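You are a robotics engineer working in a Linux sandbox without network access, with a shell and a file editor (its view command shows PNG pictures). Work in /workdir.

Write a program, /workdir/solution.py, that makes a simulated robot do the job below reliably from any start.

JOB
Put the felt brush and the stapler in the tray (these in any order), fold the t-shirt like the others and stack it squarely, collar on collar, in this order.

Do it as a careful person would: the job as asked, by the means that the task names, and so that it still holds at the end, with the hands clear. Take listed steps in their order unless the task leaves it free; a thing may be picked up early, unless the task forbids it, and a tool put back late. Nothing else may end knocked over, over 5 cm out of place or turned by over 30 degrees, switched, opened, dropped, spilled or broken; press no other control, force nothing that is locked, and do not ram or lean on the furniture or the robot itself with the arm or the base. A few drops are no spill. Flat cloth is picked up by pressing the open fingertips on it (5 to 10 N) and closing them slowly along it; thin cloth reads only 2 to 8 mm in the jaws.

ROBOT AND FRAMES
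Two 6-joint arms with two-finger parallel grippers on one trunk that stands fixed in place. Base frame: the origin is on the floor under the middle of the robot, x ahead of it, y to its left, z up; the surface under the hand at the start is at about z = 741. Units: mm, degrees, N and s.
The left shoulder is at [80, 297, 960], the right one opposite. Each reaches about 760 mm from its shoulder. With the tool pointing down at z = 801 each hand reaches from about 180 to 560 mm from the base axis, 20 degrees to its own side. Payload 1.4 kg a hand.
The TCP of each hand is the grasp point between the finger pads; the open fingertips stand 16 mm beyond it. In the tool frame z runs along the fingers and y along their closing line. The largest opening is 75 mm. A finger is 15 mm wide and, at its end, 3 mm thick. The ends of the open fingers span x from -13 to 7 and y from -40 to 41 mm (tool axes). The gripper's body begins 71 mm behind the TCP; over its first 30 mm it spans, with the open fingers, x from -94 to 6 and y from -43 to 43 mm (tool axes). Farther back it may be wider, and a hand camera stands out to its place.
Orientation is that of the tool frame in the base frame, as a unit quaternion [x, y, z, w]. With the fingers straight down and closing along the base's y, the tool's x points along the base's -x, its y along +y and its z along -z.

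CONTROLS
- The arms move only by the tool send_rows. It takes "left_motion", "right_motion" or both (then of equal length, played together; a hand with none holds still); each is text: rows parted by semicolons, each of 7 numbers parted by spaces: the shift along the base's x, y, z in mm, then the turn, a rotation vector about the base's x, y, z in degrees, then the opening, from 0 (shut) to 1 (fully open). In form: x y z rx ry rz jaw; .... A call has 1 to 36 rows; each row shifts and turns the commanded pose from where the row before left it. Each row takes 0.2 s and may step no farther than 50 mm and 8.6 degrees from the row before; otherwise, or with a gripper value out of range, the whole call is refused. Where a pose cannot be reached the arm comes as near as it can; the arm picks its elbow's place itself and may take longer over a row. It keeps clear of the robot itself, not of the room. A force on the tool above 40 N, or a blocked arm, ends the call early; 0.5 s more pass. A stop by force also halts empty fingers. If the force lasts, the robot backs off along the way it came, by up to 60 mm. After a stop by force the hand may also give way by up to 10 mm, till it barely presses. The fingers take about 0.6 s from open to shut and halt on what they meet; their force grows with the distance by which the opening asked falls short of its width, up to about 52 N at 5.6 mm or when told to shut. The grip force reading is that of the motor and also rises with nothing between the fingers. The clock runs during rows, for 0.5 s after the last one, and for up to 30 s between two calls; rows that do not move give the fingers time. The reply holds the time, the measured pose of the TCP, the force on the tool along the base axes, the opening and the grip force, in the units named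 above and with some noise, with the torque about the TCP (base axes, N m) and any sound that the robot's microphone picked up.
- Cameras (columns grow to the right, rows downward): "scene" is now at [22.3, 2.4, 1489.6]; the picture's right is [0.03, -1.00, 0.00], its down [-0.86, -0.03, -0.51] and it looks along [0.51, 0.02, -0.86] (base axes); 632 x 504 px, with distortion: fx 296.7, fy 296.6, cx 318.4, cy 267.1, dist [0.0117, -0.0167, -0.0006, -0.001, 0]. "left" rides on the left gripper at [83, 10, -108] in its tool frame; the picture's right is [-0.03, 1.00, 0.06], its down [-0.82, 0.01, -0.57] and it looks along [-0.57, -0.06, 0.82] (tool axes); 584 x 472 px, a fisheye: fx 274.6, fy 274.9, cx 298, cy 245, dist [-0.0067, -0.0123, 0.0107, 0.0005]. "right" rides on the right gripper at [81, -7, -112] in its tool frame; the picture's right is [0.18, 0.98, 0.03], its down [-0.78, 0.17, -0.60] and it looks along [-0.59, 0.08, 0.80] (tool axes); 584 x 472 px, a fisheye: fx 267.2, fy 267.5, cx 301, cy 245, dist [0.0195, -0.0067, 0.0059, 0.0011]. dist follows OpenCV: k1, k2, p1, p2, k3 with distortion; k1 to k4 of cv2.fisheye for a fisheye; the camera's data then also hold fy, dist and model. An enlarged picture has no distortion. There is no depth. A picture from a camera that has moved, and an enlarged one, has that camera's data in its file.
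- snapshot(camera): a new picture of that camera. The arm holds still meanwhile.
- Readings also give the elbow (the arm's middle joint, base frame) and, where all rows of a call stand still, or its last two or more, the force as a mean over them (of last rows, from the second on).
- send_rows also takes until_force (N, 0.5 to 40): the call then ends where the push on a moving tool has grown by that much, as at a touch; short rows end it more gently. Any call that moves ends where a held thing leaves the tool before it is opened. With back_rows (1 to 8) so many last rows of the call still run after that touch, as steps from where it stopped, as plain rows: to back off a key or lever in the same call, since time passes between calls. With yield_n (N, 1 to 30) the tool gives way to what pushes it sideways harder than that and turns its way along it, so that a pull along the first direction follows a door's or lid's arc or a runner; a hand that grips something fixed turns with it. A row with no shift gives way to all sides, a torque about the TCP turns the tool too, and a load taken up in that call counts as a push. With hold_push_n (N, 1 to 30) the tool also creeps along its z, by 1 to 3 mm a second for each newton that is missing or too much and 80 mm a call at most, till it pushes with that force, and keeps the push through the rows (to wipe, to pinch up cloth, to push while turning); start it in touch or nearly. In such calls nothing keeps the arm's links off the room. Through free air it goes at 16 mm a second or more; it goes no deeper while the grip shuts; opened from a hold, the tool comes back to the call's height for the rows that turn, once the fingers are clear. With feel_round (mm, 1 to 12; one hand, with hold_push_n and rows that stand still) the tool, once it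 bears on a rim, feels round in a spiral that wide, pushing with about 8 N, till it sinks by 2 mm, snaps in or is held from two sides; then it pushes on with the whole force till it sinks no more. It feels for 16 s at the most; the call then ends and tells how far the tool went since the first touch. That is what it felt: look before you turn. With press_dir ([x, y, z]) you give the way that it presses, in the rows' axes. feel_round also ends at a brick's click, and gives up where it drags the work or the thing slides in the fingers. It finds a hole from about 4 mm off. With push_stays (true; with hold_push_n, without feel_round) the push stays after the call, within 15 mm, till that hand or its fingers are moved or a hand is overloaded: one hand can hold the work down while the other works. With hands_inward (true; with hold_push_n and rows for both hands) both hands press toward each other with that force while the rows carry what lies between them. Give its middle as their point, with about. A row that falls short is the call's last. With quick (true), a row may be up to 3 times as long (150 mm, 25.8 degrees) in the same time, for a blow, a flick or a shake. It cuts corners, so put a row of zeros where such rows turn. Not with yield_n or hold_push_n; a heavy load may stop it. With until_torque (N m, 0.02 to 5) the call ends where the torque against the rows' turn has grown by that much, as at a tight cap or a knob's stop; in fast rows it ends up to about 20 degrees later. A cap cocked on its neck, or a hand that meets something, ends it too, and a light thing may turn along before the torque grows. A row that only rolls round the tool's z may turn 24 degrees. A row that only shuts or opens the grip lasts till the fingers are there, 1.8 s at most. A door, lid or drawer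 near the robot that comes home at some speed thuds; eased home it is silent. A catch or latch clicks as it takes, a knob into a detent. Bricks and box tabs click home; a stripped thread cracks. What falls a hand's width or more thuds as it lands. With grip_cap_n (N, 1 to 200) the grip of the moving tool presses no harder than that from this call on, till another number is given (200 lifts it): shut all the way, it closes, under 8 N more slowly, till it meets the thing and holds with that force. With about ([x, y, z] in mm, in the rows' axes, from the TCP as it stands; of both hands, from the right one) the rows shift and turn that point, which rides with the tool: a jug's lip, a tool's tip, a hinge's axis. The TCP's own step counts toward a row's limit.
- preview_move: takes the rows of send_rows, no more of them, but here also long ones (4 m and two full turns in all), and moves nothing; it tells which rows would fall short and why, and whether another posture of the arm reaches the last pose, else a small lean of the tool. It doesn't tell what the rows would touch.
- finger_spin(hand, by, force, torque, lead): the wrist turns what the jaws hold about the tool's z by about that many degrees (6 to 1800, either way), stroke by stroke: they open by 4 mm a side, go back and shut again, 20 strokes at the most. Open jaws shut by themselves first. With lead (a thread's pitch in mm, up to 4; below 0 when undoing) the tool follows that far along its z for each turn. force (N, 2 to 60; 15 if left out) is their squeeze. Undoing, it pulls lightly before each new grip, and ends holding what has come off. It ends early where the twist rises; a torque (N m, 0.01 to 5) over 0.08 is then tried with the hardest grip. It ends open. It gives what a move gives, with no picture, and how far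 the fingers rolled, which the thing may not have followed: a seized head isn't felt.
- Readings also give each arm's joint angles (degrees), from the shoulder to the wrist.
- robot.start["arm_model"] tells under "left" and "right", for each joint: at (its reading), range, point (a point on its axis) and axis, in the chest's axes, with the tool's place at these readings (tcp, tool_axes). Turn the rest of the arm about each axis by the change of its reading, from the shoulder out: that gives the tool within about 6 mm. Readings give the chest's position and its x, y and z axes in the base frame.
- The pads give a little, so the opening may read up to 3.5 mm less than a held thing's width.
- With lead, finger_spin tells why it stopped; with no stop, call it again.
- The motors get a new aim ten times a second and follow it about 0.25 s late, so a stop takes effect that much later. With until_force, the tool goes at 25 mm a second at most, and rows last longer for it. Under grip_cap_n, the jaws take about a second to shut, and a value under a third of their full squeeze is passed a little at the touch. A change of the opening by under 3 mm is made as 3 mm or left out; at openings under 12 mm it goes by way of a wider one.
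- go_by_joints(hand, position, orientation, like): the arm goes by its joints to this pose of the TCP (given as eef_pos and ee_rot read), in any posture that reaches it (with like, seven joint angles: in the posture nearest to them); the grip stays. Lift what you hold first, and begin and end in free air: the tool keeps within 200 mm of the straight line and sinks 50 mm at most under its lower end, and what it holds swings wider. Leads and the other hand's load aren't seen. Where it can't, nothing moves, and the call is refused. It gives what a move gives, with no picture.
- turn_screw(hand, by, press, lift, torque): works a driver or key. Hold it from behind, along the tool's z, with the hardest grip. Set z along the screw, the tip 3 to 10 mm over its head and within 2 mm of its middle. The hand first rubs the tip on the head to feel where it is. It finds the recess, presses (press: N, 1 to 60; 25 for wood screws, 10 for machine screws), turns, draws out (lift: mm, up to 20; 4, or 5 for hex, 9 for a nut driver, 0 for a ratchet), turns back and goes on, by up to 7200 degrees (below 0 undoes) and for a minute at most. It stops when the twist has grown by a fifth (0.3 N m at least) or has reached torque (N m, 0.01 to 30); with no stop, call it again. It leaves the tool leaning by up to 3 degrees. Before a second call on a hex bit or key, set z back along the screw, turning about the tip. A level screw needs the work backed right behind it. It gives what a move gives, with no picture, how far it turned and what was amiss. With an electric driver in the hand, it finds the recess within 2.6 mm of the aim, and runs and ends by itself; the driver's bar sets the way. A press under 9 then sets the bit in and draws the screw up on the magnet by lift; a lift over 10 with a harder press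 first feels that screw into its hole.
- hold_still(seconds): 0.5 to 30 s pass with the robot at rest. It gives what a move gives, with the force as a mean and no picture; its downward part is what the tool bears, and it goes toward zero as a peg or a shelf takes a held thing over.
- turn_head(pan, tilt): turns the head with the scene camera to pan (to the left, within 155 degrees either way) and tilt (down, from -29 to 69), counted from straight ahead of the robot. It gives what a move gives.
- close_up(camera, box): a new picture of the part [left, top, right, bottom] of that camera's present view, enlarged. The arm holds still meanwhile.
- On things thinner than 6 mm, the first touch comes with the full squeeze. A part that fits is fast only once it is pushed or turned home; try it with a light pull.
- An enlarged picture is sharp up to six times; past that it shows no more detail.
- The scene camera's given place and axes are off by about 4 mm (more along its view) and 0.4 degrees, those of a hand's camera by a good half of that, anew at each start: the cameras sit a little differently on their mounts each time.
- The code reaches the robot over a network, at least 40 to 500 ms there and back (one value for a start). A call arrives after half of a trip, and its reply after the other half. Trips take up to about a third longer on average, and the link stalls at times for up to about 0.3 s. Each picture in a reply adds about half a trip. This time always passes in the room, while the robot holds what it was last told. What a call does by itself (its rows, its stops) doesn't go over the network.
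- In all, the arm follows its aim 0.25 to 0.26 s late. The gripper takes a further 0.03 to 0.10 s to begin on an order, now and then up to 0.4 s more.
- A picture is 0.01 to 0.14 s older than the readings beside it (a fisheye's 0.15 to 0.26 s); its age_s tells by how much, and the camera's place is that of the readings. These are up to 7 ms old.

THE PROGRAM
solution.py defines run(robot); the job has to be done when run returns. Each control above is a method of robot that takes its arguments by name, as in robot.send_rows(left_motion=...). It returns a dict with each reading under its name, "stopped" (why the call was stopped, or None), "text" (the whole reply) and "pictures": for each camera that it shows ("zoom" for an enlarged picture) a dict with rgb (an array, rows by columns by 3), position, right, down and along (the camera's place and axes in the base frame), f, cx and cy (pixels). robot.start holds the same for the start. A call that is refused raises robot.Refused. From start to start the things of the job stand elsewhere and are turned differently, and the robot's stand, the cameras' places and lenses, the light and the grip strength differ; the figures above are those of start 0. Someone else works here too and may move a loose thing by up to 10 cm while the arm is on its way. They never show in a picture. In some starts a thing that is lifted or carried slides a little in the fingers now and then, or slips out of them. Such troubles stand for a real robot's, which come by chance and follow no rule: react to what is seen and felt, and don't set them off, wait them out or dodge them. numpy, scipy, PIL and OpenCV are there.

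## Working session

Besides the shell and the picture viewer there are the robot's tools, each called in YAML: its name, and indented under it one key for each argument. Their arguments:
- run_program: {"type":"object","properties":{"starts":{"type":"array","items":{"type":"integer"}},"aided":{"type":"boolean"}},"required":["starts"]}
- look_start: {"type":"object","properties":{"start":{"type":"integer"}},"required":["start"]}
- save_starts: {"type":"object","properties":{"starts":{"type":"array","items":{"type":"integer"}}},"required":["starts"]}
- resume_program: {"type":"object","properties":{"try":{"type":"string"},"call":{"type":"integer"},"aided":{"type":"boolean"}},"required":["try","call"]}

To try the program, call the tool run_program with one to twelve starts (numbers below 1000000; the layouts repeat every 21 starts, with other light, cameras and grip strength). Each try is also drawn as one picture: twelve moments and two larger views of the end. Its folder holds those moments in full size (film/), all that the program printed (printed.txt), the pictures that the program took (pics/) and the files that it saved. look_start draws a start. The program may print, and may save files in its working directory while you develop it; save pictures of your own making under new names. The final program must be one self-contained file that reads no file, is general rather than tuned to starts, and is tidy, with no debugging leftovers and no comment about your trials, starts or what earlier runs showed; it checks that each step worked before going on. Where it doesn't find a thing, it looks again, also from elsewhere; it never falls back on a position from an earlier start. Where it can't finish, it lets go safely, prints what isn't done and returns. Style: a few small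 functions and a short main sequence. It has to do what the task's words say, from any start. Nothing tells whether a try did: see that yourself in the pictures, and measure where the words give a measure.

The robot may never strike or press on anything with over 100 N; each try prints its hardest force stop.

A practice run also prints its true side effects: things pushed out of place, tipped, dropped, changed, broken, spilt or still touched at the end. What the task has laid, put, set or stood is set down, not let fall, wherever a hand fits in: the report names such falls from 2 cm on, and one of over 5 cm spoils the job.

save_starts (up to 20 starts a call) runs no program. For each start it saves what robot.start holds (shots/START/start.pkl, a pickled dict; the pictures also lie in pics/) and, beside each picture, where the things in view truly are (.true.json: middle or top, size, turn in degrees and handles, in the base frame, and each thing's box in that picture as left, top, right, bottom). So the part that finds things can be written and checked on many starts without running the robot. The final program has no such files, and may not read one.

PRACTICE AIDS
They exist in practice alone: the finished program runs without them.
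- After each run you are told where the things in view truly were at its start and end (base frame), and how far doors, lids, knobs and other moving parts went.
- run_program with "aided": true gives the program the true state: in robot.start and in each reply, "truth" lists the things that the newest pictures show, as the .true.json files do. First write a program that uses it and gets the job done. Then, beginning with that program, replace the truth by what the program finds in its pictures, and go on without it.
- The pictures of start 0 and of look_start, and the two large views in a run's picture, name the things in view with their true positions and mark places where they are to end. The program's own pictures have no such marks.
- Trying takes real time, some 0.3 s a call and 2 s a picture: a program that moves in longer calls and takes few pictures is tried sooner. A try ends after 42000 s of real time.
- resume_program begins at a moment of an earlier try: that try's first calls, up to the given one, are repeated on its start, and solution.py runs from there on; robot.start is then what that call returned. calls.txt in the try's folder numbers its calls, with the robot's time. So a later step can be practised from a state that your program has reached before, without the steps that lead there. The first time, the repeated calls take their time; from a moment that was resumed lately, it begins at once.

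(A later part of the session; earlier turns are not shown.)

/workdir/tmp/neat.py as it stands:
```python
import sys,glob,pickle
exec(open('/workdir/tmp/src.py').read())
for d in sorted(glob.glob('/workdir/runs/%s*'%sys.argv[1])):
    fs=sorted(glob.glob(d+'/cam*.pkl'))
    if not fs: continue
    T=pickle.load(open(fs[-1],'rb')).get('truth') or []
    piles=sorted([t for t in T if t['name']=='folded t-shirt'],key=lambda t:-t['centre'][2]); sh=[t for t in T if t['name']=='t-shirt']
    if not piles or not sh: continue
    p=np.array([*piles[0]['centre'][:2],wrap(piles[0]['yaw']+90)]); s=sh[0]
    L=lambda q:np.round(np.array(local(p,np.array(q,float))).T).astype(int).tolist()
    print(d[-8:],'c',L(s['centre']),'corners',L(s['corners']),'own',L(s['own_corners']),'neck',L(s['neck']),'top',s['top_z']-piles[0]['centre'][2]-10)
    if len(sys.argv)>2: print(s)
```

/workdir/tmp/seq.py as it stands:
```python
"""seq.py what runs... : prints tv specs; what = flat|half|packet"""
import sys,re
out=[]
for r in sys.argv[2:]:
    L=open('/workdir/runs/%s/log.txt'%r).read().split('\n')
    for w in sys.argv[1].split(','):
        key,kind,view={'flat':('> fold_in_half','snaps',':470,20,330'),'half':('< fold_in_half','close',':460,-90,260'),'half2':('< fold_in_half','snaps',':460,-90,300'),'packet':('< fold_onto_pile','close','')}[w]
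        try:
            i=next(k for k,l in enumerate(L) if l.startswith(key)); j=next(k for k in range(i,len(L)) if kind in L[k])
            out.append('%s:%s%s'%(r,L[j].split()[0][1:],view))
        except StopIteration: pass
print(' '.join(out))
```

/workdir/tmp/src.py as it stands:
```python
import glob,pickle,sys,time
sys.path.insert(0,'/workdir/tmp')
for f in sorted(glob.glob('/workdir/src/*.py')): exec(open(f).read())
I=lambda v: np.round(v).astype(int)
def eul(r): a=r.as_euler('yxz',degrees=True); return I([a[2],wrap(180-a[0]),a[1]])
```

run_program:
  starts: [189,191,198,218,243,217,227,286,300,274,299,329]
  aided: true

```text
start 189: the program ran to its end; ended at 345 s after 136 calls; force stops 1, the hardest at 40 N; side effects: none; picture: runs/021_start189/film.png
truly, at the start (base frame, mm): felt brush middle [469.0, -278.0, 758.0], turned 26.0 degrees; tray top [276.0, -249.0, 746.0], turned 84.0 degrees; stapler middle [596.0, 554.0, 756.0], turned -151.0 degrees; t-shirt middle [444.0, 127.0, 744.0], its own corners (two of the hem, then the upper outer ends) [[192.0, 322.0, 743.0], [333.0, 53.0, 763.0], [549.0, -156.0, 743.0], [585.0, 391.0, 743.0]], the middle of its top edge [663.0, 110.0, 743.0], 98% lying open; folded t-shirt middle [331.0, 526.0, 772.0], turned -85.0 degrees; folded t-shirt middle [343.0, 537.0, 751.0], turned -88.0 degrees; tray middle [276.0, -249.0, 756.0], turned -96.0 degrees; stapler arm middle [595.0, 553.0, 780.0], turned to -0.0 degrees (shut 0.0, open 9.0)
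truly, at the end (base frame, mm): felt brush middle [290.0, -271.0, 764.0], turned -6.0 degrees; tray top [276.0, -249.0, 746.0], turned 84.0 degrees; stapler middle [291.0, -219.0, 762.0], turned 172.0 degrees; t-shirt middle [334.0, 515.0, 795.0], its own corners (two of the hem, then the upper outer ends) [[443.0, 531.0, 784.0], [459.0, 467.0, 784.0], [356.0, 561.0, 783.0], [361.0, 480.0, 790.0]], the middle of its top edge [444.0, 527.0, 792.0], 27% lying open; folded t-shirt middle [345.0, 528.0, 772.0], turned -84.0 degrees; folded t-shirt middle [356.0, 531.0, 751.0], turned -85.0 degrees; tray middle [276.0, -249.0, 756.0], turned -96.0 degrees; stapler arm middle [290.0, -218.0, 786.0], turned to -0.0 degrees (shut 0.0, open 9.0)
truly, parts that move: stapler arm turns from 0 (shut) to 9 (open) degrees: -0 at the start, -0 to -0 on the way, -0 at the end

start 191: the program ran to its end; ended at 332 s after 149 calls; force stops 0; side effects: none; picture: runs/021_start191/film.png
truly, at the start (base frame, mm): felt brush middle [531.0, -294.0, 765.0], turned 9.0 degrees; tray top [347.0, -273.0, 753.0], turned 87.0 degrees; stapler middle [674.0, 476.0, 764.0], turned 3.0 degrees; t-shirt middle [471.0, 135.0, 751.0], its own corners (two of the hem, then the upper outer ends) [[213.0, 314.0, 750.0], [214.0, -48.0, 750.0], [516.0, -34.0, 767.0], [600.0, 406.0, 750.0]], the middle of its top edge [694.0, 130.0, 750.0], 99% lying open; folded t-shirt middle [333.0, 468.0, 779.0], turned -82.0 degrees; folded t-shirt middle [344.0, 479.0, 759.0], turned -84.0 degrees; tray middle [347.0, -273.0, 763.0], turned -93.0 degrees
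truly, at the end (base frame, mm): felt brush middle [355.0, -299.0, 771.0], turned 1.0 degrees; tray top [347.0, -273.0, 753.0], turned 87.0 degrees; stapler middle [350.0, -242.0, 769.0], turned -2.0 degrees; t-shirt middle [336.0, 454.0, 802.0], its own corners (two of the hem, then the upper outer ends) [[424.0, 480.0, 791.0], [471.0, 394.0, 770.0], [362.0, 479.0, 791.0], [358.0, 435.0, 795.0]], the middle of its top edge [451.0, 475.0, 801.0], 29% lying open; folded t-shirt middle [341.0, 454.0, 779.0], turned -82.0 degrees; folded t-shirt middle [353.0, 461.0, 759.0], turned -84.0 degrees; tray middle [347.0, -273.0, 763.0], turned -93.0 degrees; stapler arm middle [352.0, -242.0, 795.0], turned to -0.0 degrees (shut 0.0, open 9.0)
truly, parts that move: stapler arm turns from 0 (shut) to 9 (open) degrees: -0 at the start, -0 to -0 on the way, -0 at the end

start 198: the program ran to its end; ended at 331 s after 138 calls; force stops 0; side effects: none; picture: runs/021_start198/film.png
truly, at the start (base frame, mm): felt brush middle [551.0, -324.0, 749.0], turned 50.0 degrees; tray top [355.0, -290.0, 738.0], turned 86.0 degrees; stapler middle [675.0, 454.0, 749.0], turned 138.0 degrees; t-shirt middle [469.0, 120.0, 736.0], its own corners (two of the hem, then the upper outer ends) [[210.0, 284.0, 735.0], [220.0, -76.0, 736.0], [500.0, 38.0, 752.0], [592.0, 387.0, 734.0]], the middle of its top edge [696.0, 117.0, 735.0], 95% lying open; folded t-shirt middle [398.0, 513.0, 764.0], turned -70.0 degrees; folded t-shirt middle [406.0, 526.0, 744.0], turned -73.0 degrees; tray middle [355.0, -290.0, 748.0], turned -94.0 degrees
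truly, at the end (base frame, mm): felt brush middle [366.0, -323.0, 755.0], turned -1.0 degrees; tray top [355.0, -291.0, 738.0], turned 86.0 degrees; stapler middle [357.0, -261.0, 755.0], turned 178.0 degrees; t-shirt middle [403.0, 504.0, 787.0], its own corners (two of the hem, then the upper outer ends) [[479.0, 494.0, 779.0], [559.0, 487.0, 735.0], [405.0, 518.0, 776.0], [448.0, 479.0, 787.0]], the middle of its top edge [505.0, 552.0, 782.0], 30% lying open; folded t-shirt middle [407.0, 507.0, 764.0], turned -67.0 degrees; folded t-shirt middle [416.0, 508.0, 744.0], turned -67.0 degrees; tray middle [355.0, -291.0, 748.0], turned -94.0 degrees; stapler arm middle [355.0, -261.0, 780.0], turned to -0.0 degrees (shut 0.0, open 9.0)
truly, parts that move: stapler arm turns from 0 (shut) to 9 (open) degrees: -0 at the start, -0 to -0 on the way, -0 at the end

start 218: the program ran to its end; ended at 410 s after 175 calls; force stops 0; side effects: none; picture: runs/021_start218/film.png
truly, at the start (base frame, mm): felt brush middle [531.0, -222.0, 750.0], turned 85.0 degrees; tray top [312.0, -240.0, 737.0], turned 85.0 degrees; stapler middle [680.0, 580.0, 748.0], turned -128.0 degrees; t-shirt middle [465.0, 131.0, 735.0], its own corners (two of the hem, then the upper outer ends) [[222.0, 334.0, 734.0], [193.0, -29.0, 735.0], [574.0, -146.0, 734.0], [568.0, 283.0, 761.0]], the middle of its top edge [686.0, 119.0, 734.0], 100% lying open; folded t-shirt middle [355.0, 572.0, 763.0], turned -95.0 degrees; folded t-shirt middle [364.0, 572.0, 742.0], turned -98.0 degrees; tray middle [312.0, -240.0, 746.0], turned -95.0 degrees
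truly, at the end (base frame, mm): felt brush middle [327.0, -266.0, 755.0], turned -3.0 degrees; tray top [312.0, -240.0, 737.0], turned 85.0 degrees; stapler middle [319.0, -214.0, 753.0], turned 178.0 degrees; t-shirt middle [363.0, 552.0, 784.0], its own corners (two of the hem, then the upper outer ends) [[440.0, 530.0, 775.0], [498.0, 460.0, 744.0], [374.0, 562.0, 776.0], [417.0, 538.0, 774.0]], the middle of its top edge [480.0, 556.0, 780.0], 30% lying open; folded t-shirt middle [371.0, 560.0, 763.0], turned -92.0 degrees; folded t-shirt middle [388.0, 557.0, 742.0], turned -89.0 degrees; tray middle [312.0, -240.0, 746.0], turned -95.0 degrees; stapler arm middle [317.0, -214.0, 779.0], turned to -0.0 degrees (shut 0.0, open 9.0)
truly, parts that move: stapler arm turns from 0 (shut) to 9 (open) degrees: -0 at the start, -0 to -0 on the way, -0 at the end

start 243: the program ran to its end; ended at 437 s after 190 calls; force stops 0; side effects: none; picture: runs/021_start243/film.png
truly, at the start (base frame, mm): felt brush middle [549.0, -239.0, 761.0], turned 39.0 degrees; tray top [307.0, -300.0, 750.0], turned 107.0 degrees; stapler middle [668.0, 548.0, 761.0], turned -70.0 degrees; t-shirt middle [443.0, 119.0, 747.0], its own corners (two of the hem, then the upper outer ends) [[175.0, 290.0, 746.0], [273.0, 50.0, 761.0], [578.0, -152.0, 747.0], [558.0, 396.0, 747.0]], the middle of its top edge [665.0, 126.0, 746.0], 100% lying open; tray middle [307.0, -300.0, 760.0], turned -73.0 degrees; folded t-shirt middle [370.0, 547.0, 776.0], turned -93.0 degrees; folded t-shirt middle [379.0, 545.0, 755.0], turned -96.0 degrees
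truly, at the end (base frame, mm): felt brush middle [342.0, -314.0, 766.0], turned 17.0 degrees; tray top [307.0, -300.0, 750.0], turned 107.0 degrees; stapler middle [296.0, -270.0, 766.0], turned -160.0 degrees; t-shirt middle [366.0, 541.0, 797.0], its own corners (two of the hem, then the upper outer ends) [[449.0, 564.0, 787.0], [491.0, 449.0, 758.0], [393.0, 544.0, 787.0], [422.0, 530.0, 787.0]], the middle of its top edge [480.0, 549.0, 793.0], 29% lying open; folded t-shirt middle [367.0, 545.0, 776.0], turned -90.0 degrees; folded t-shirt middle [375.0, 537.0, 755.0], turned -91.0 degrees; stapler arm middle [295.0, -270.0, 792.0], turned to -0.0 degrees (shut 0.0, open 9.0); tray middle [307.0, -300.0, 760.0], turned -73.0 degrees
truly, parts that move: stapler arm turns from 0 (shut) to 9 (open) degrees: -0 at the start, -0 to -0 on the way, -0 at the end

start 217: the program ran to its end; ended at 308 s after 140 calls; force stops 0; side effects: none; picture: runs/021_start217/film.png
truly, at the start (base frame, mm): felt brush middle [557.0, -233.0, 762.0], turned -146.0 degrees; tray top [318.0, -298.0, 751.0], turned 96.0 degrees; stapler middle [529.0, 526.0, 763.0], turned -107.0 degrees; t-shirt middle [445.0, 108.0, 750.0], its own corners (two of the hem, then the upper outer ends) [[176.0, 267.0, 748.0], [202.0, -98.0, 748.0], [622.0, -94.0, 747.0], [558.0, 382.0, 748.0]], the middle of its top edge [652.0, 122.0, 771.0], 96% lying open; folded t-shirt middle [327.0, 517.0, 777.0], turned -78.0 degrees; folded t-shirt middle [338.0, 530.0, 756.0], turned -80.0 degrees; tray middle [318.0, -298.0, 761.0], turned -84.0 degrees; stapler arm middle [529.0, 525.0, 790.0], turned to -0.0 degrees (shut 0.0, open 9.0)
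truly, at the end (base frame, mm): felt brush middle [330.0, -334.0, 767.0], turned -166.0 degrees; tray top [318.0, -298.0, 751.0], turned 96.0 degrees; stapler middle [323.0, -274.0, 768.0], turned -170.0 degrees; t-shirt middle [308.0, 517.0, 799.0], its own corners (two of the hem, then the upper outer ends) [[398.0, 582.0, 789.0], [431.0, 503.0, 789.0], [343.0, 552.0, 789.0], [323.0, 498.0, 793.0]], the middle of its top edge [420.0, 565.0, 791.0], 29% lying open; folded t-shirt middle [327.0, 511.0, 777.0], turned -70.0 degrees; folded t-shirt middle [340.0, 517.0, 756.0], turned -73.0 degrees; stapler arm middle [321.0, -274.0, 795.0], turned to -0.0 degrees (shut 0.0, open 9.0); tray middle [318.0, -298.0, 761.0], turned -84.0 degrees
truly, parts that move: stapler arm turns from 0 (shut) to 9 (open) degrees: -0 at the start, -0 to -0 on the way, -0 at the end

start 227: the program ran to its end; ended at 584 s after 268 calls; force stops 5, the hardest at 40 N; side effects: shop pile was pushed out of place; picture: runs/021_start227/film.png
truly, at the start (base frame, mm): felt brush middle [496.0, -263.0, 751.0], turned -75.0 degrees; tray top [321.0, -313.0, 740.0], turned 102.0 degrees; stapler middle [639.0, 417.0, 750.0], turned 172.0 degrees; t-shirt middle [427.0, 102.0, 738.0], its own corners (two of the hem, then the upper outer ends) [[294.0, 167.0, 750.0], [178.0, -96.0, 737.0], [571.0, -161.0, 738.0], [531.0, 386.0, 737.0]], the middle of its top edge [648.0, 120.0, 736.0], 100% lying open; folded t-shirt middle [257.0, 479.0, 766.0], turned -92.0 degrees; folded t-shirt middle [267.0, 477.0, 745.0], turned -94.0 degrees; tray middle [321.0, -313.0, 749.0], turned -78.0 degrees; stapler arm middle [638.0, 417.0, 775.0], turned to -0.0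 degrees (shut 0.0, open 9.0)
truly, at the end (base frame, mm): felt brush middle [341.0, -336.0, 756.0], turned 19.0 degrees; tray top [321.0, -313.0, 740.0], turned 102.0 degrees; stapler middle [317.0, -290.0, 755.0], turned -164.0 degrees; t-shirt middle [309.0, 442.0, 788.0], its own corners (two of the hem, then the upper outer ends) [[391.0, 483.0, 778.0], [405.0, 396.0, 778.0], [353.0, 475.0, 777.0], [358.0, 425.0, 783.0]], the middle of its top edge [433.0, 434.0, 772.0], 28% lying open; folded t-shirt middle [309.0, 444.0, 766.0], turned -91.0 degrees; folded t-shirt middle [320.0, 439.0, 745.0], turned -92.0 degrees; stapler arm middle [315.0, -290.0, 780.0], turned to -0.0 degrees (shut 0.0, open 9.0); tray middle [321.0, -313.0, 749.0], turned -78.0 degrees
truly, parts that move: stapler arm turns from 0 (shut) to 9 (open) degrees: -0 at the start, -0 to -0 on the way, -0 at the end

start 286: the program ran to its end; ended at 375 s after 155 calls; force stops 3, the hardest at 40 N; side effects: none; picture: runs/021_start286/film.png
truly, at the start (base frame, mm): felt brush middle [494.0, -365.0, 762.0], turned -139.0 degrees; tray top [284.0, -362.0, 750.0], turned 85.0 degrees; stapler middle [687.0, 368.0, 760.0], turned -141.0 degrees; t-shirt middle [447.0, 28.0, 748.0], its own corners (two of the hem, then the upper outer ends) [[201.0, 227.0, 747.0], [176.0, -137.0, 748.0], [574.0, -206.0, 758.0], [594.0, 290.0, 747.0]], the middle of its top edge [669.0, 9.0, 747.0], 100% lying open; folded t-shirt middle [417.0, 454.0, 776.0], turned -97.0 degrees; folded t-shirt middle [426.0, 454.0, 755.0], turned -100.0 degrees; tray middle [284.0, -362.0, 758.0], turned -95.0 degrees
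truly, at the end (base frame, mm): felt brush middle [286.0, -388.0, 767.0], turned 174.0 degrees; tray top [284.0, -362.0, 750.0], turned 85.0 degrees; stapler middle [289.0, -333.0, 765.0], turned 174.0 degrees; t-shirt middle [431.0, 453.0, 799.0], its own corners (two of the hem, then the upper outer ends) [[523.0, 453.0, 788.0], [523.0, 377.0, 788.0], [468.0, 463.0, 788.0], [451.0, 411.0, 792.0]], the middle of its top edge [562.0, 442.0, 783.0], 31% lying open; stapler arm middle [287.0, -333.0, 790.0], turned to -0.0 degrees (shut 0.0, open 9.0); tray middle [284.0, -362.0, 758.0], turned -95.0 degrees; folded t-shirt middle [437.0, 446.0, 776.0], turned -96.0 degrees; folded t-shirt middle [445.0, 446.0, 755.0], turned -96.0 degrees
truly, parts that move: stapler arm turns from 0 (shut) to 9 (open) degrees: -0 at the start, -0 to -0 on the way, -0 at the end

start 300: the program ran to its end; ended at 436 s after 181 calls; force stops 1, the hardest at 40 N; side effects: none; picture: runs/021_start300/film.png
truly, at the start (base frame, mm): felt brush middle [582.0, -325.0, 762.0], turned -147.0 degrees; tray top [299.0, -313.0, 748.0], turned 87.0 degrees; stapler middle [679.0, 411.0, 759.0], turned 176.0 degrees; t-shirt middle [435.0, 77.0, 747.0], its own corners (two of the hem, then the upper outer ends) [[178.0, 264.0, 745.0], [179.0, -100.0, 746.0], [567.0, -188.0, 745.0], [539.0, 217.0, 765.0]], the middle of its top edge [660.0, 87.0, 745.0], 97% lying open; folded t-shirt middle [405.0, 501.0, 775.0], turned -93.0 degrees; folded t-shirt middle [414.0, 501.0, 754.0], turned -96.0 degrees; tray middle [299.0, -313.0, 757.0], turned -93.0 degrees
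truly, at the end (base frame, mm): felt brush middle [302.0, -345.0, 766.0], turned -177.0 degrees; tray top [299.0, -313.0, 748.0], turned 87.0 degrees; stapler middle [305.0, -286.0, 764.0], turned -177.0 degrees; t-shirt middle [410.0, 500.0, 798.0], its own corners (two of the hem, then the upper outer ends) [[528.0, 542.0, 787.0], [530.0, 429.0, 786.0], [445.0, 532.0, 786.0], [413.0, 484.0, 790.0]], the middle of its top edge [523.0, 495.0, 793.0], 28% lying open; folded t-shirt middle [414.0, 496.0, 775.0], turned -90.0 degrees; folded t-shirt middle [421.0, 494.0, 754.0], turned -92.0 degrees; tray middle [299.0, -313.0, 757.0], turned -93.0 degrees; stapler arm middle [304.0, -286.0, 788.0], turned to -0.0 degrees (shut 0.0, open 9.0)
truly, parts that move: stapler arm turns from 0 (shut) to 9 (open) degrees: -0 at the start, -0 to -0 on the way, -0 at the end

start 274: the program ran to its end; ended at 408 s after 201 calls; force stops 0; side effects: shop pile was pushed out of place; picture: runs/021_start274/film.png
truly, at the start (base frame, mm): felt brush middle [534.0, -300.0, 761.0], turned -70.0 degrees; tray top [372.0, -333.0, 749.0], turned 93.0 degrees; stapler middle [725.0, 380.0, 761.0], turned -60.0 degrees; t-shirt middle [488.0, 68.0, 747.0], its own corners (two of the hem, then the upper outer ends) [[213.0, 228.0, 746.0], [245.0, -136.0, 747.0], [638.0, -194.0, 747.0], [590.0, 353.0, 747.0]], the middle of its top edge [711.0, 88.0, 746.0], 100% lying open; folded t-shirt middle [382.0, 477.0, 775.0], turned -68.0 degrees; folded t-shirt middle [391.0, 490.0, 755.0], turned -70.0 degrees; tray middle [372.0, -333.0, 758.0], turned -87.0 degrees
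truly, at the end (base frame, mm): felt brush middle [388.0, -360.0, 766.0], turned 2.0 degrees; tray top [372.0, -333.0, 749.0], turned 93.0 degrees; stapler middle [368.0, -300.0, 766.0], turned 3.0 degrees; t-shirt middle [397.0, 421.0, 799.0], its own corners (two of the hem, then the upper outer ends) [[495.0, 444.0, 787.0], [509.0, 360.0, 787.0], [442.0, 440.0, 787.0], [414.0, 396.0, 796.0]], the middle of its top edge [521.0, 422.0, 790.0], 30% lying open; folded t-shirt middle [402.0, 420.0, 775.0], turned -92.0 degrees; folded t-shirt middle [411.0, 412.0, 755.0], turned -93.0 degrees; stapler arm middle [370.0, -300.0, 793.0], turned to -0.0 degrees (shut 0.0, open 9.0); tray middle [372.0, -333.0, 758.0], turned -87.0 degrees
truly, parts that move: stapler arm turns from 0 (shut) to 9 (open) degrees: -0 at the start, -0 to -0 on the way, -0 at the end

start 299: the program ran to its end; ended at 426 s after 182 calls; force stops 0; side effects: none; picture: runs/021_start299/film.png
truly, at the start (base frame, mm): felt brush middle [533.0, -296.0, 756.0], turned -78.0 degrees; tray top [371.0, -302.0, 745.0], turned 96.0 degrees; stapler middle [663.0, 438.0, 756.0], turned -123.0 degrees; t-shirt middle [480.0, 82.0, 742.0], its own corners (two of the hem, then the upper outer ends) [[220.0, 258.0, 741.0], [225.0, -106.0, 741.0], [553.0, -114.0, 757.0], [606.0, 353.0, 741.0]], the middle of its top edge [704.0, 79.0, 741.0], 100% lying open; folded t-shirt middle [369.0, 466.0, 770.0], turned -79.0 degrees; folded t-shirt middle [380.0, 479.0, 750.0], turned -82.0 degrees; tray middle [371.0, -302.0, 754.0], turned -84.0 degrees
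truly, at the end (base frame, mm): felt brush middle [391.0, -318.0, 761.0], turned 8.0 degrees; tray top [371.0, -302.0, 745.0], turned 96.0 degrees; stapler middle [369.0, -277.0, 762.0], turned -172.0 degrees; t-shirt middle [382.0, 459.0, 793.0], its own corners (two of the hem, then the upper outer ends) [[484.0, 487.0, 782.0], [515.0, 416.0, 781.0], [405.0, 480.0, 782.0], [414.0, 452.0, 786.0]], the middle of its top edge [498.0, 482.0, 789.0], 30% lying open; folded t-shirt middle [390.0, 460.0, 770.0], turned -78.0 degrees; folded t-shirt middle [401.0, 466.0, 750.0], turned -79.0 degrees; stapler arm middle [368.0, -277.0, 788.0], turned to -0.0 degrees (shut 0.0, open 9.0); tray middle [371.0, -302.0, 754.0], turned -84.0 degrees
truly, parts that move: stapler arm turns from 0 (shut) to 9 (open) degrees: -0 at the start, -0 to -0 on the way, -0 at the end

start 329: the program ran to its end; ended at 325 s after 149 calls; force stops 0; side effects: none; picture: runs/021_start329/film.png
truly, at the start (base frame, mm): felt brush middle [513.0, -377.0, 754.0], turned -51.0 degrees; tray top [288.0, -357.0, 742.0], turned 76.0 degrees; stapler middle [782.0, 330.0, 754.0], turned -162.0 degrees; t-shirt middle [487.0, 31.0, 739.0], its own corners (two of the hem, then the upper outer ends) [[249.0, 241.0, 739.0], [208.0, -121.0, 740.0], [582.0, -256.0, 740.0], [644.0, 290.0, 740.0]], the middle of its top edge [709.0, 6.0, 739.0], 100% lying open; tray middle [288.0, -357.0, 751.0], turned -104.0 degrees
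truly, at the end (base frame, mm): felt brush middle [294.0, -383.0, 759.0], turned -14.0 degrees; tray top [288.0, -357.0, 742.0], turned 76.0 degrees; stapler middle [300.0, -330.0, 759.0], turned 166.0 degrees; t-shirt middle [450.0, 446.0, 792.0], its own corners (two of the hem, then the upper outer ends) [[549.0, 466.0, 780.0], [545.0, 424.0, 780.0], [470.0, 489.0, 779.0], [479.0, 401.0, 788.0]], the middle of its top edge [573.0, 440.0, 780.0], 27% lying open; stapler arm middle [299.0, -330.0, 785.0], turned to -0.0 degrees (shut 0.0, open 9.0); tray middle [288.0, -357.0, 751.0], turned -104.0 degrees; folded t-shirt middle [464.0, 448.0, 768.0], turned -88.0 degrees; folded t-shirt middle [474.0, 448.0, 747.0], turned -91.0 degrees
truly, parts that move: stapler arm turns from 0 (shut) to 9 (open) degrees: -0 at the start, -0 to -0 on the way, -0 at the end
```

```bash
cd /workdir && cp -r src tmp/src_021
R=$(ls runs | grep 021_); python3 tmp/tv.py tmp/a.png 6 300 $(python3 tmp/seq.py half2,packet $R); python3 tmp/neat.py 021 | cut -c1-230; python3 tmp/pushes.py 021 | cut -c1-150
```

```text
start189 c [-12, -12] corners [[-127, 77], [-106, -96], [110, -114], [105, 86]] own [[98, -7], [107, -73], [14, 32], [11, -49]] neck [98, -11] top 43.0
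start191 c [-5, 1] corners [[-120, 98], [-91, -97], [134, -106], [110, 103]] own [[86, 14], [120, -78], [24, 22], [14, -21]] neck [112, 5] top 56.0
start198 c [-5, -1] corners [[-125, 87], [-80, -102], [143, -78], [110, 103]] own [[61, -40], [132, -78], [2, 11], [27, -42]] neck [108, 3] top 48.0
start217 c [-16, 12] corners [[-124, 106], [-124, -84], [100, -98], [94, 114]] own [[91, 42], [95, -43], [29, 33], [-8, -11]] neck [106, 19] top 44.0
start218 c [-8, -8] corners [[-135, 71], [-98, -124], [135, -92], [90, 117]] own [[70, -28], [130, -96], [3, 2], [47, -20]] neck [109, 0] top 39.0
start227 c [0, -2] corners [[-106, -86], [116, -110], [105, 119], [-121, 86]] own [[81, 40], [97, -46], [43, 32], [49, -18]] neck [124, -8] top 42.0
start243 c [-1, -4] corners [[-133, 66], [-59, -129], [133, -99], [88, 127]] own [[82, 19], [124, -96], [26, -1], [55, -15]] neck [113, 4] top 37.0
start274 c [-5, 1] corners [[-118, -87], [114, -110], [103, 111], [-118, 98]] own [[92, 27], [109, -56], [39, 21], [13, -24]] neck [119, 6] top 50.0
start286 c [-7, 6] corners [[-104, -96], [105, -115], [118, 110], [-117, 113]] own [[85, 16], [93, -60], [29, 20], [18, -33]] neck [125, 9] top 51.0
start299 c [-8, 1] corners [[-112, 99], [-129, -86], [113, -112], [101, 106]] own [[98, 7], [113, -69], [19, 16], [22, -13]] neck [110, -1] top 39.0
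start300 c [-4, 4] corners [[-99, -90], [119, -111], [112, 109], [-111, 101]] own [[114, 46], [116, -67], [31, 36], [-1, -12]] neck [109, -1] top 48.0
start329 c [-14, -2] corners [[-118, 102], [-95, -97], [91, -114], [103, 97]] own [[86, 15], [80, -27], [7, 41], [13, -47]] neck [109, -12] top 52.0
189 O [270.0, 0.3] fl+3 end+8 Fz-1 est [415 380  56] top [409 377  58] low [ 8  5 -2] STOP
189 O [270.0, 0.1] fl+7 end+7 Fz9 est [441 358  55] top [436 354  57] low [ 8  5 -3] 
189 O [180.0, 0.3] fl+3 end+2 Fz0 est [430 335  64] top [424 331  66] low [ 9  2 -3] 
189 B [90.0, -0.3] fl+3 end+5 Fz3 est [351 473   6] top [348 473   5] low [12  3 -1] 
189 B [90.0, 0.0] fl-5 end+10 Fz4 est [348 528   8] top [345 528   6] low [11  2 -1] 
191 O [270.0, 0.3] fl+2 end+0 Fz1 est [413 334  55] top [412 338  56] low [ 7  6 -2] 
191 O [270.0, 0.1] fl-3 end+4 Fz0 est [427 325  53] top [425 330  53] low [ 7  4 -2] 
191 B [90.0, -0.2] fl-0 end+4 Fz4 est [391 380  35] top [386 380  36] low [ 9  0 -2] 
191 B [90.0, -0.2] fl+0 end+4 Fz6 est [374 452  13] top [369 452  13] low [13  5 -1] 
191 B [180.0, -0.1] fl-0 end+3 Fz2 est [348 455   7] top [341 454   8] low [13  5 -2] 
198 O [270.0, 0.2] fl+6 end-2 Fz-4 est [474 411  47] top [475 416  49] low [ 8  4 -2] 
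198 O [180.0, 0.2] fl-1 end+8 Fz1 est [441 337  73] top [439 341  73] low [10  2 -3] 
198 B [0.0, -0.2] fl-2 end+2 Fz2 est [461 403  62] top [460 407  62] low [ 4  5 -2] 
198 B [90.0, -0.4] fl+1 end+2 Fz-1 est [409 484  15] top [413 484  15] low [10  3 -1] 
198 B [90.0, 0.2] fl-1 end+4 Fz1 est [405 505  24] top [407 507  23] low [ 9 -3  0] 
217 O [270.0, 0.2] fl+0 end+6 Fz13 est [417 371  47] top [420 366  49] low [ 8  4 -3] 
217 O [270.0, 0.2] fl+5 end+9 Fz18 est [451 346  57] top [452 341  58] low [ 8  5 -3] 
217 B [90.0, -0.2] fl+4 end+3 Fz6 est [353 492  13] top [365 474  15] low [12  5 -2] 
217 B [180.0, -0.3] fl+4 end-1 Fz4 est [325 498   4] top [338 477   7] low [12 -3 -3] 
217 B [90.0, 0.4] fl+7 end+5 Fz2 est [313 529  16] top [327 511  20] low [14  1 -3] 
218 O [270.0, 0.3] fl+0 end+4 Fz3 est [389 481  35] top [388 491  34] low [11 -2  1] 
218 O [270.0, 0.1] fl-1 end-3 Fz3 est [478 393  45] top [480 400  46] low [ 9 -4  1] 
218 O [180.0, 0.2] fl-4 end+7 Fz4 est [455 354  63] top [454 359  64] low [13 -5  1] 
218 O [180.0, -0.1] fl-1 end+1 Fz3 est [447 348  63] top [446 353  64] low [14 -4  1] 
218 B [90.0, -0.3] fl-1 end+7 Fz2 est [397 467   6] top [397 473  -1] low [17 -4  2] 
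218 B [180.0, -0.4] fl-2 end+7 Fz8 est [366 478  -9] top [367 483 -17] low [ 15 -14   3] 
218 B [180.0, -0.2] fl-1 end+5 Fz4 est [358 480 -13] top [359 485 -20] low [ 14 -13   3] 
218 B [90.0, 0.2] fl-4 end+2 Fz5 est [371 553   4] top [371 560  -2] low [17 -2  3] 
227 O [0.0, -0.2] fl-4 end+3 Fz0 est [254 469   0] top [257 479  -2] low [10 -2 -2] STOP
227 O [270.0, 0.4] fl+2 end-3 Fz3 est [254 399  18] top [284 410  33] low [12  0  0] 
227 O [90.0, 0.4] fl-2 end+3 Fz2 est [264 435  37] top [270 440  40] low [11  0  0] 
227 O [270.0, 0.0] fl-1 end-3 Fz0 est [337 320  34] top [340 325  33] low [11 -2  0] STOP
227 O [270.0, 0.1] fl-5 end+2 Fz0 est [337 320  34] top [340 325  33] low [11 -2  0] STOP
227 O [270.0, 0.1] fl-5 end-1 Fz-1 est [384 255  37] top [388 259  40] low [10 -2  0] STOP
227 O [0.0, 0.4] fl-1 end+2 Fz1 est [416 295  63] top [417 300  64] low [ 7  0 -2] 
227 B [90.0, -0.2] fl-1 end+4 Fz8 est [365 357  41] top [360 358  41] low [ 7 -5  0] 
227 B [90.0, -0.3] fl-1 end+5 Fz0 est [343 439   8] top [340 439   9] low [14  2 -2] STOP
227 B [180.0, -0.2] fl-3 end+3 Fz6 est [312 446  -1] top [310 444   0] low [12 -5 -1] 
227 B [180.0, 0.0] fl-2 end+1 Fz7 est [313 446  -1] top [310 444   0] low [12 -5 -1] 
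227 B [180.0, 0.0] fl-2 end+2 Fz5 est [312 446  -2] top [310 444  -1] low [11 -5 -1] 
227 B [180.0, 0.0] fl-1 end+2 Fz6 est [311 446  -2] top [309 444  -1] low [11 -5 -1] 
227 B [180.0, 0.1] fl-3 end+3 Fz6 est [311 446  -2] top [309 444  -1] low [11 -5 -1] 
227 B [180.0, 0.1] fl-3 end+4 Fz5 est [311 446  -2] top [309 444  -1] low [11 -5 -1] 
227 B [180.0, 0.1] fl-2 end+2 Fz5 est [311 446  -2] top [309 444  -1] low [11 -5 -1] 
227 B [180.0, 0.1] fl-2 end+3 Fz4 est [311 446  -2] top [309 444  -1] low [11 -5 -1] 
243 O [270.0, 0.3] fl+7 end-6 Fz9 est [443 411  54] top [446 408  54] low [ 8 -2  0] 
243 O [180.0, 0.2] fl+4 end+2 Fz5 est [427 363  68] top [430 360  70] low [ 7 -5  0] 
243 O [180.0, -0.1] fl+3 end+0 Fz6 est [424 361  68] top [426 358  71] low [ 7 -6  1] 
243 O [180.0, -0.1] fl+2 end+1 Fz4 est [423 359  68] top [425 357  70] low [ 6 -5  1] 
243 O [180.0, -0.1] fl+2 end+2 Fz4 est [422 358  68] top [424 355  70] low [ 7 -5  1] 
243 O [180.0, -0.1] fl+2 end+2 Fz3 est [421 357  68] top [423 354  70] low [ 7 -5  1] 
243 O [180.0, -0.1] fl+2 end+1 Fz3 est [418 354  68] top [421 352  70] low [ 7 -5  1] 
243 O [180.0, -0.1] fl+2 end+2 Fz4 est [418 354  68] top [421 352  70] low [ 6 -5  1] 
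243 B [90.0, -0.4] fl+1 end+9 Fz5 est [361 505  -2] top [363 491  -8] low [10 -9 -1] 
243 B [90.0, 0.2] fl+2 end+4 Fz1 est [365 553   5] top [367 545   0] low [ 8 -8 -1] 
274 O [270.0, 0.1] fl+4 end-1 Fz3 est [475 341  38] top [476 345  40] low [10 -3 -1] 
274 O [180.0, 0.3] fl-0 end+10 Fz8 est [447 300  65] top [446 304  66] low [6 1 1] 
274 B [90.0, -0.4] fl+0 end+4 Fz-1 est [408 427  -7] top [402 420  -3] low [ 9 -8  0] 
274 B [270.0, 0.4] fl+4 end+6 Fz5 est [408 428  -7] top [402 420  -3] low [ 9 -8  0] 
274 B [270.0, 0.4] fl+4 end+4 Fz7 est [408 427  -7] top [402 420  -3] low [ 9 -8  0] 
274 B [270.0, 0.4] fl+4 end+5 Fz6 est [408 428  -6] top [402 420  -3] low [ 9 -8  0] 
274 B [270.0, 0.4] fl+4 end+6 Fz8 est [408 427  -7] top [402 420  -3] low [ 9 -8  0] 
274 B [270.0, 0.4] fl+4 end+5 Fz7 est [408 427  -7] top [402 420  -3] low [ 9 -8  0] 
274 B [270.0, 0.4] fl+4 end+4 Fz6 est [408 427  -6] top [402 420  -2] low [ 9 -8 -1] 
274 B [270.0, 0.4] fl+4 end+6 Fz6 est [408 427  -6] top [402 420  -2] low [ 9 -8 -1] 
274 B [270.0, 0.4] fl+4 end+4 Fz10 est [407 427  -6] top [402 420  -2] low [ 9 -8 -1] 
274 B [270.0, 0.4] fl+4 end+5 Fz7 est [408 427  -6] top [402 420  -2] low [ 9 -8 -1] 
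286 O [270.0, 0.3] fl+6 end-4 Fz-1 est [467 326  37] top [469 330  40] low [ 9 -1 -1] 
286 O [180.0, 0.4] fl+1 end+8 Fz8 est [448 291  56] top [449 294  58] low [7 2 0] 
286 B [0.0, -0.4] fl-4 end+3 Fz0 est [454 300  58] top [449 294  58] low [7 2 0] STOP
286 B [0.0, -0.4] fl-3 end+3 Fz0 est [454 301  56] top [449 295  57] low [7 2 1] STOP
286 B [0.0, -0.4] fl-4 end+6 Fz20 est [463 310  52] top [458 304  51] low [7 1 1] 
286 B [90.0, -0.4] fl+0 end+2 Fz1 est [433 417  -6] top [430 404  -2] low [12  3  1] STOP
286 B [90.0, 0.1] fl-3 end+2 Fz4 est [441 460  -9] top [437 446  -6] low [8 1 0] 
299 O [270.0, 0.2] fl+2 end-2 Fz6 est [461 327  47] top [462 329  49] low [ 8  2 -2] 
299 O [180.0, 0.3] fl+4 end+4 Fz6 est [448 306  59] top [449 308  62] low [ 6  3 -1] 
299 B [90.0, -0.3] fl+3 end+11 Fz3 est [395 455  -4] top [393 447   1] low [ 9 -1 -1] 
299 B [180.0, 0.4] fl+3 end+4 Fz3 est [395 454  -4] top [393 447   1] low [ 9 -2 -1] 
299 B [180.0, 0.4] fl+2 end+5 Fz2 est [394 451  -4] top [392 444  -1] low [ 8 -3  0] 
299 B [180.0, 0.4] fl+2 end+4 Fz3 est [393 448  -6] top [390 440  -3] low [ 9 -5  0] 
299 B [180.0, 0.4] fl+3 end+3 Fz6 est [393 447  -7] top [390 439  -3] low [ 8 -5 -1] 
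299 B [180.0, 0.4] fl+3 end+4 Fz5 est [392 445  -7] top [389 437  -4] low [ 9 -5  0] 
299 B [270.0, 0.4] fl+3 end+5 Fz4 est [390 433  -2] top [387 427   3] low [13 -1 -1] 
299 B [90.0, 0.4] fl+5 end+3 Fz2 est [391 467   7] top [390 460  12] low [12  4 -1] 
300 O [270.0, 0.3] fl+5 end+3 Fz5 est [479 365  52] top [478 368  52] low [ 9 -2  0] 
300 O [180.0, 0.1] fl+1 end+6 Fz6 est [434 282  65] top [434 285  67] low [ 5 -2  0] 
300 B [0.0, -0.3] fl-3 end+3 Fz0 est [453 308  57] top [450 306  58] low [4 0 1] STOP
300 B [90.0, -0.4] fl+0 end+3 Fz7 est [432 449 -18] top [427 440 -17] low [ 7 -4 -1] 
300 B [180.0, 0.1] fl+1 end+2 Fz4 est [432 448 -18] top [426 440 -17] low [ 7 -4 -1] 
300 B [180.0, 0.1] fl+0 end+2 Fz2 est [432 448 -18] top [426 440 -17] low [ 7 -4 -1] 
300 B [180.0, 0.1] fl+1 end+1 Fz4 est [431 449 -18] top [425 440 -17] low [ 8 -4 -1] 
300 B [270.0, 0.4] fl+4 end+6 Fz5 est [429 404   4] top [424 399   8] low [12  2 -2] 
300 B [90.0, 0.4] fl-2 end+3 Fz5 est [419 423  16] top [414 419  20] low [11  1 -2] 
300 B [90.0, -0.2] fl-2 end+4 Fz4 est [419 504  -4] top [414 496   0] low [ 7 -2 -2] 
329 O [270.0, 0.2] fl+3 end+3 Fz0 est [506 336  26] top [507 333  29] low  
329 O [90.0, 0.3] fl+3 end+7 Fz0 est [462 376  53] top [462 375  54] low [ 9 -4 -5] 
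329 O [180.0, 0.2] fl+4 end+1 Fz1 est [442 313  74] top [440 313  76] low [ 11 -15  -5] 
329 B [0.0, -0.3] fl+2 end+4 Fz-2 est [467 372  58] top [466 374  60] low [ 4 -2 -3] 
329 B [270.0, -0.4] fl+4 end+3 Fz1 est [488 345  32] top [490 345  36] low [ 6 -4 -2] 
329 B [90.0, -0.3] fl+2 end+3 Fz3 est [457 454  -3] top [464 448   2] low [10  0 -3] 
```

View /workdir/tmp/a.png

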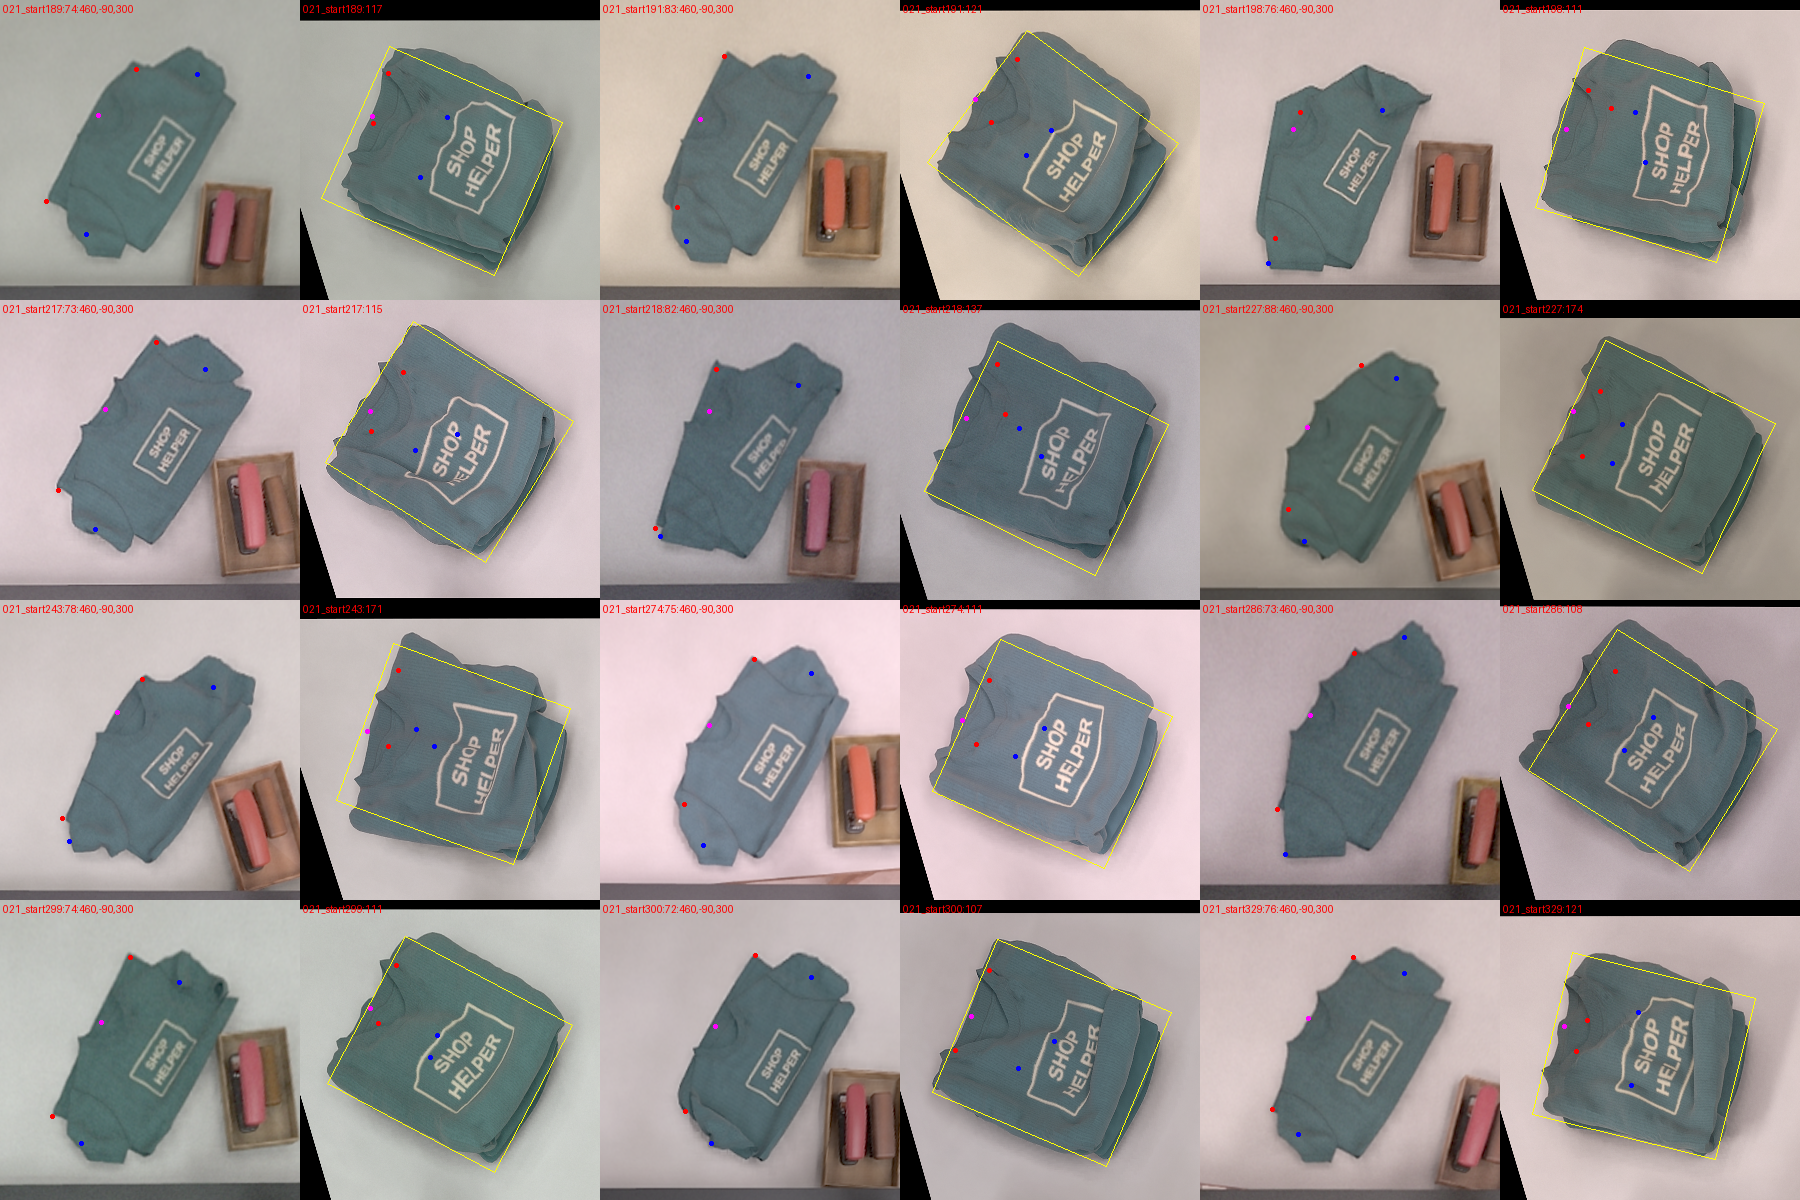

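```bash
cd /workdir && for s in 198 218 243 217 286 329; do echo == $s; awk '/^> fold_in_half/{f=1} /^< fold_in_half/{f=0} f' runs/021_start$s/log.txt | grep -A12 '^< pinch' | grep ' l n.* r n' | head -4 | cut -c1-250;  awk '/^> fold_in_half/{f=1} /^< pinch/{f=0} f' runs/021_start$s/log.txt | sed -n '2p;$p' | cut -c1-200; done
```

```text
== 198
  #67 t146.3 r560 send_ | l n22 [394 173 1059] R(-28,24,3) F[0 1 0] w4.1 | r n22 [689 12.6 1059] R(0,58,50) F[-12  -6  -3] w1.5 
  #69 t155.3 r769 send_ | l n27 [251 -87.7 758] R(-29,-9,7) F[-4  8  2] w4.1 | r n27 [556 -244 757] R(-28,4,4) F[-12   1   2] w1.5 
  #71 t159.2 r872 send_ | l n1 [252 -88.6 757] R(-28,-9,7) F[-1  2  1] w21.1 | r n1 [556 -244 757] R(-28,4,4) F[-1  0  0] w21.6 
> pinch (733.6, {l:([450 268], R(-87,0,0)), r:([464 -47.9], R(-68,0,0))}, (48, 60, 72, 72), {l:1.3, r:1.3})
  #66 t141.1 r441 send_ | l n2 [448 269 751] R(-87,-0,-1) F[ 0  0 -1] w4.2 | r n2 [464 -47.2 742] R(-68,-1,-0) F[ 6  4 -2] w1.5 
== 218
  #73 t155.0 r715 send_ | l n27 [398 192 1063] R(-28,26,4) F[6 0 2] w3.0 | r n27 [681 42.4 1063] R(5,60,53) F[-9 -3 -2] w3.0 
  #75 t164.0 r919 send_ | l n27 [254 -66.0 755] R(-28,-10,8) F[-3  9  2] w3.0 | r n27 [556 -228 756] R(-27,4,3) F[-8  0  1] w3.0 
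  #77 t168.1 r1028 send_ | l n1 [247 -62.9 756] R(-28,-12,8) F[ 4 -4 -1] w21.1 | r n1 [560 -231 755] R(-27,6,3) F[1 1 0] w21.1 
> pinch (734.4, {l:([446 295], R(-92,0,0)), r:([433 -20.2], R(-63,0,0))}, (48, 60, 72, 72), {l:1.3, r:1.3})
  #72 t148.7 r557 send_ | r n2 [434 -17.4 750] R(-63,-0,0) F[-1  0 -2] w3.3 
== 243
  #69 t152.9 r835 send_ | l n24 [396 160 1071] R(-28,27,2) F[ 4 -1  0] w3.2 | r n24 [685 6.7 1065] R(0,58,49) F[-11  -4  -4] w2.9 
  #71 t161.8 r1024 send_ | l n27 [249 -94.1 764] R(-28,-9,6) F[-4  9  2] w3.2 | r n27 [561 -259 767] R(-28,5,4) F[ 9  1 -1] w2.7 
  #73 t170.4 r1229 send_ | l n1 [248 -92.6 762] R(-28,-9,6) F[-1  2  0] w21.2 | r n1 [561 -261 765] R(-27,6,3) F[3 0 0] w20.7 
> pinch (742.3, {l:([406 280], R(-87,0,0)), r:([421 -35.7], R(-64,0,0))}, (48, 60, 72, 72), {l:1.3, r:1.3})
  #68 t147.2 r707 send_ | r n2 [419 -33.5 764] R(-64,-1,0) F[ 2  1 -2] w2.9 
== 217
  #64 t127.4 r611 send_ | l n23 [396 156 1072] R(-28,27,2) F[-1  0 -3] w2.8 | r n23 [687 5.5 1067] R(1,58,50) F[0 0 1] w4.2 
  #66 t136.0 r833 send_ | l n27 [252 -104 761] R(-28,-6,4) F[0 4 1] w2.8 | r n27 [551 -261 766] R(-27,4,3) F[-5  1 -1] w4.2 
  #68 t139.6 r908 send_ | l n1 [249 -100 763] R(-28,-7,5) F[ 3 -2 -1] w20.8 | r n1 [556 -266 767] R(-27,5,3) F[-2  0  0] w21.2 
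> pinch (743.4, {l:([413 264], R(-85,0,0)), r:([440 -51.1], R(-67,0,0))}, (48, 60, 72, 72), {l:1.3, r:1.3})
  #63 t122.2 r479 send_ | l n2 [411 266 768] R(-85,-1,-0) F[ 1 -1 -2] w3.0 | r n2 [437 -51.9 758] R(-67,-1,-1) F[ 3  2 -3] w4.2 
== 286
  #64 t132.0 r583 send_ | l n26 [398 147 1073] R(-28,27,2) F[-4  2 -6] w3.1 | r n26 [682 -4.5 1066] R(0,57,49) F[-11  -3  -4] w3.4 
  #66 t140.6 r807 send_ | l n26 [256 -113 765] R(-27,-4,4) F[-4  9  1] w3.1 | r n26 [553 -269 769] R(-27,4,3) F[3 2 0] w3.4 
  #68 t144.4 r924 send_ | l n1 [247 -109 765] R(-28,-6,4) F[0 1 0] w21.0 | r n1 [561 -276 770] R(-27,6,3) F[-3  0  0] w21.3 
> pinch (745.2, {l:([438 187], R(-94,0,0)), r:([417 -128], R(-74,0,0))}, (48, 60, 72, 72), {l:1.3, r:1.3})
  #63 t126.1 r409 send_ | l n2 [435 190 764] R(-94,-0,-0) F[ 1 -1 -2] w3.1 | r n2 [415 -123 765] R(-74,-1,-0) F[ 1  1 -2] w3.4 
== 329
  #67 t129.8 r630 send_ | l n27 [397 147 1064] R(-28,25,2) F[-2  1 -2] w3.0 | r n27 [685 -7.7 1057] R(-2,56,48) F[-9 -2 -2] w3.6 
  #69 t138.1 r842 send_ | l n26 [254 -112 755] R(-28,-5,4) F[-3  7  2] w3.0 | r n26 [552 -266 756] R(-27,4,3) F[-5  0 -1] w3.4 
  #71 t141.6 r933 send_ | l n1 [248 -106 752] R(-28,-7,5) F[-3  6  1] w21.0 | r n1 [555 -270 755] R(-27,5,3) F[1 0 0] w20.6 
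> pinch (734.1, {l:([483 194], R(-96,0,0)), r:([447 -120], R(-75,0,0))}, (48, 60, 72, 72), {l:1.3, r:1.3})
  #66 t123.8 r480 send_ | l n2 [480 194 750] R(-97,-0,-1) F[ 1  0 -1] w3.1 | r n2 [446 -119 751] R(-75,-1,-0) F[ 0  0 -1] w3.6 
```

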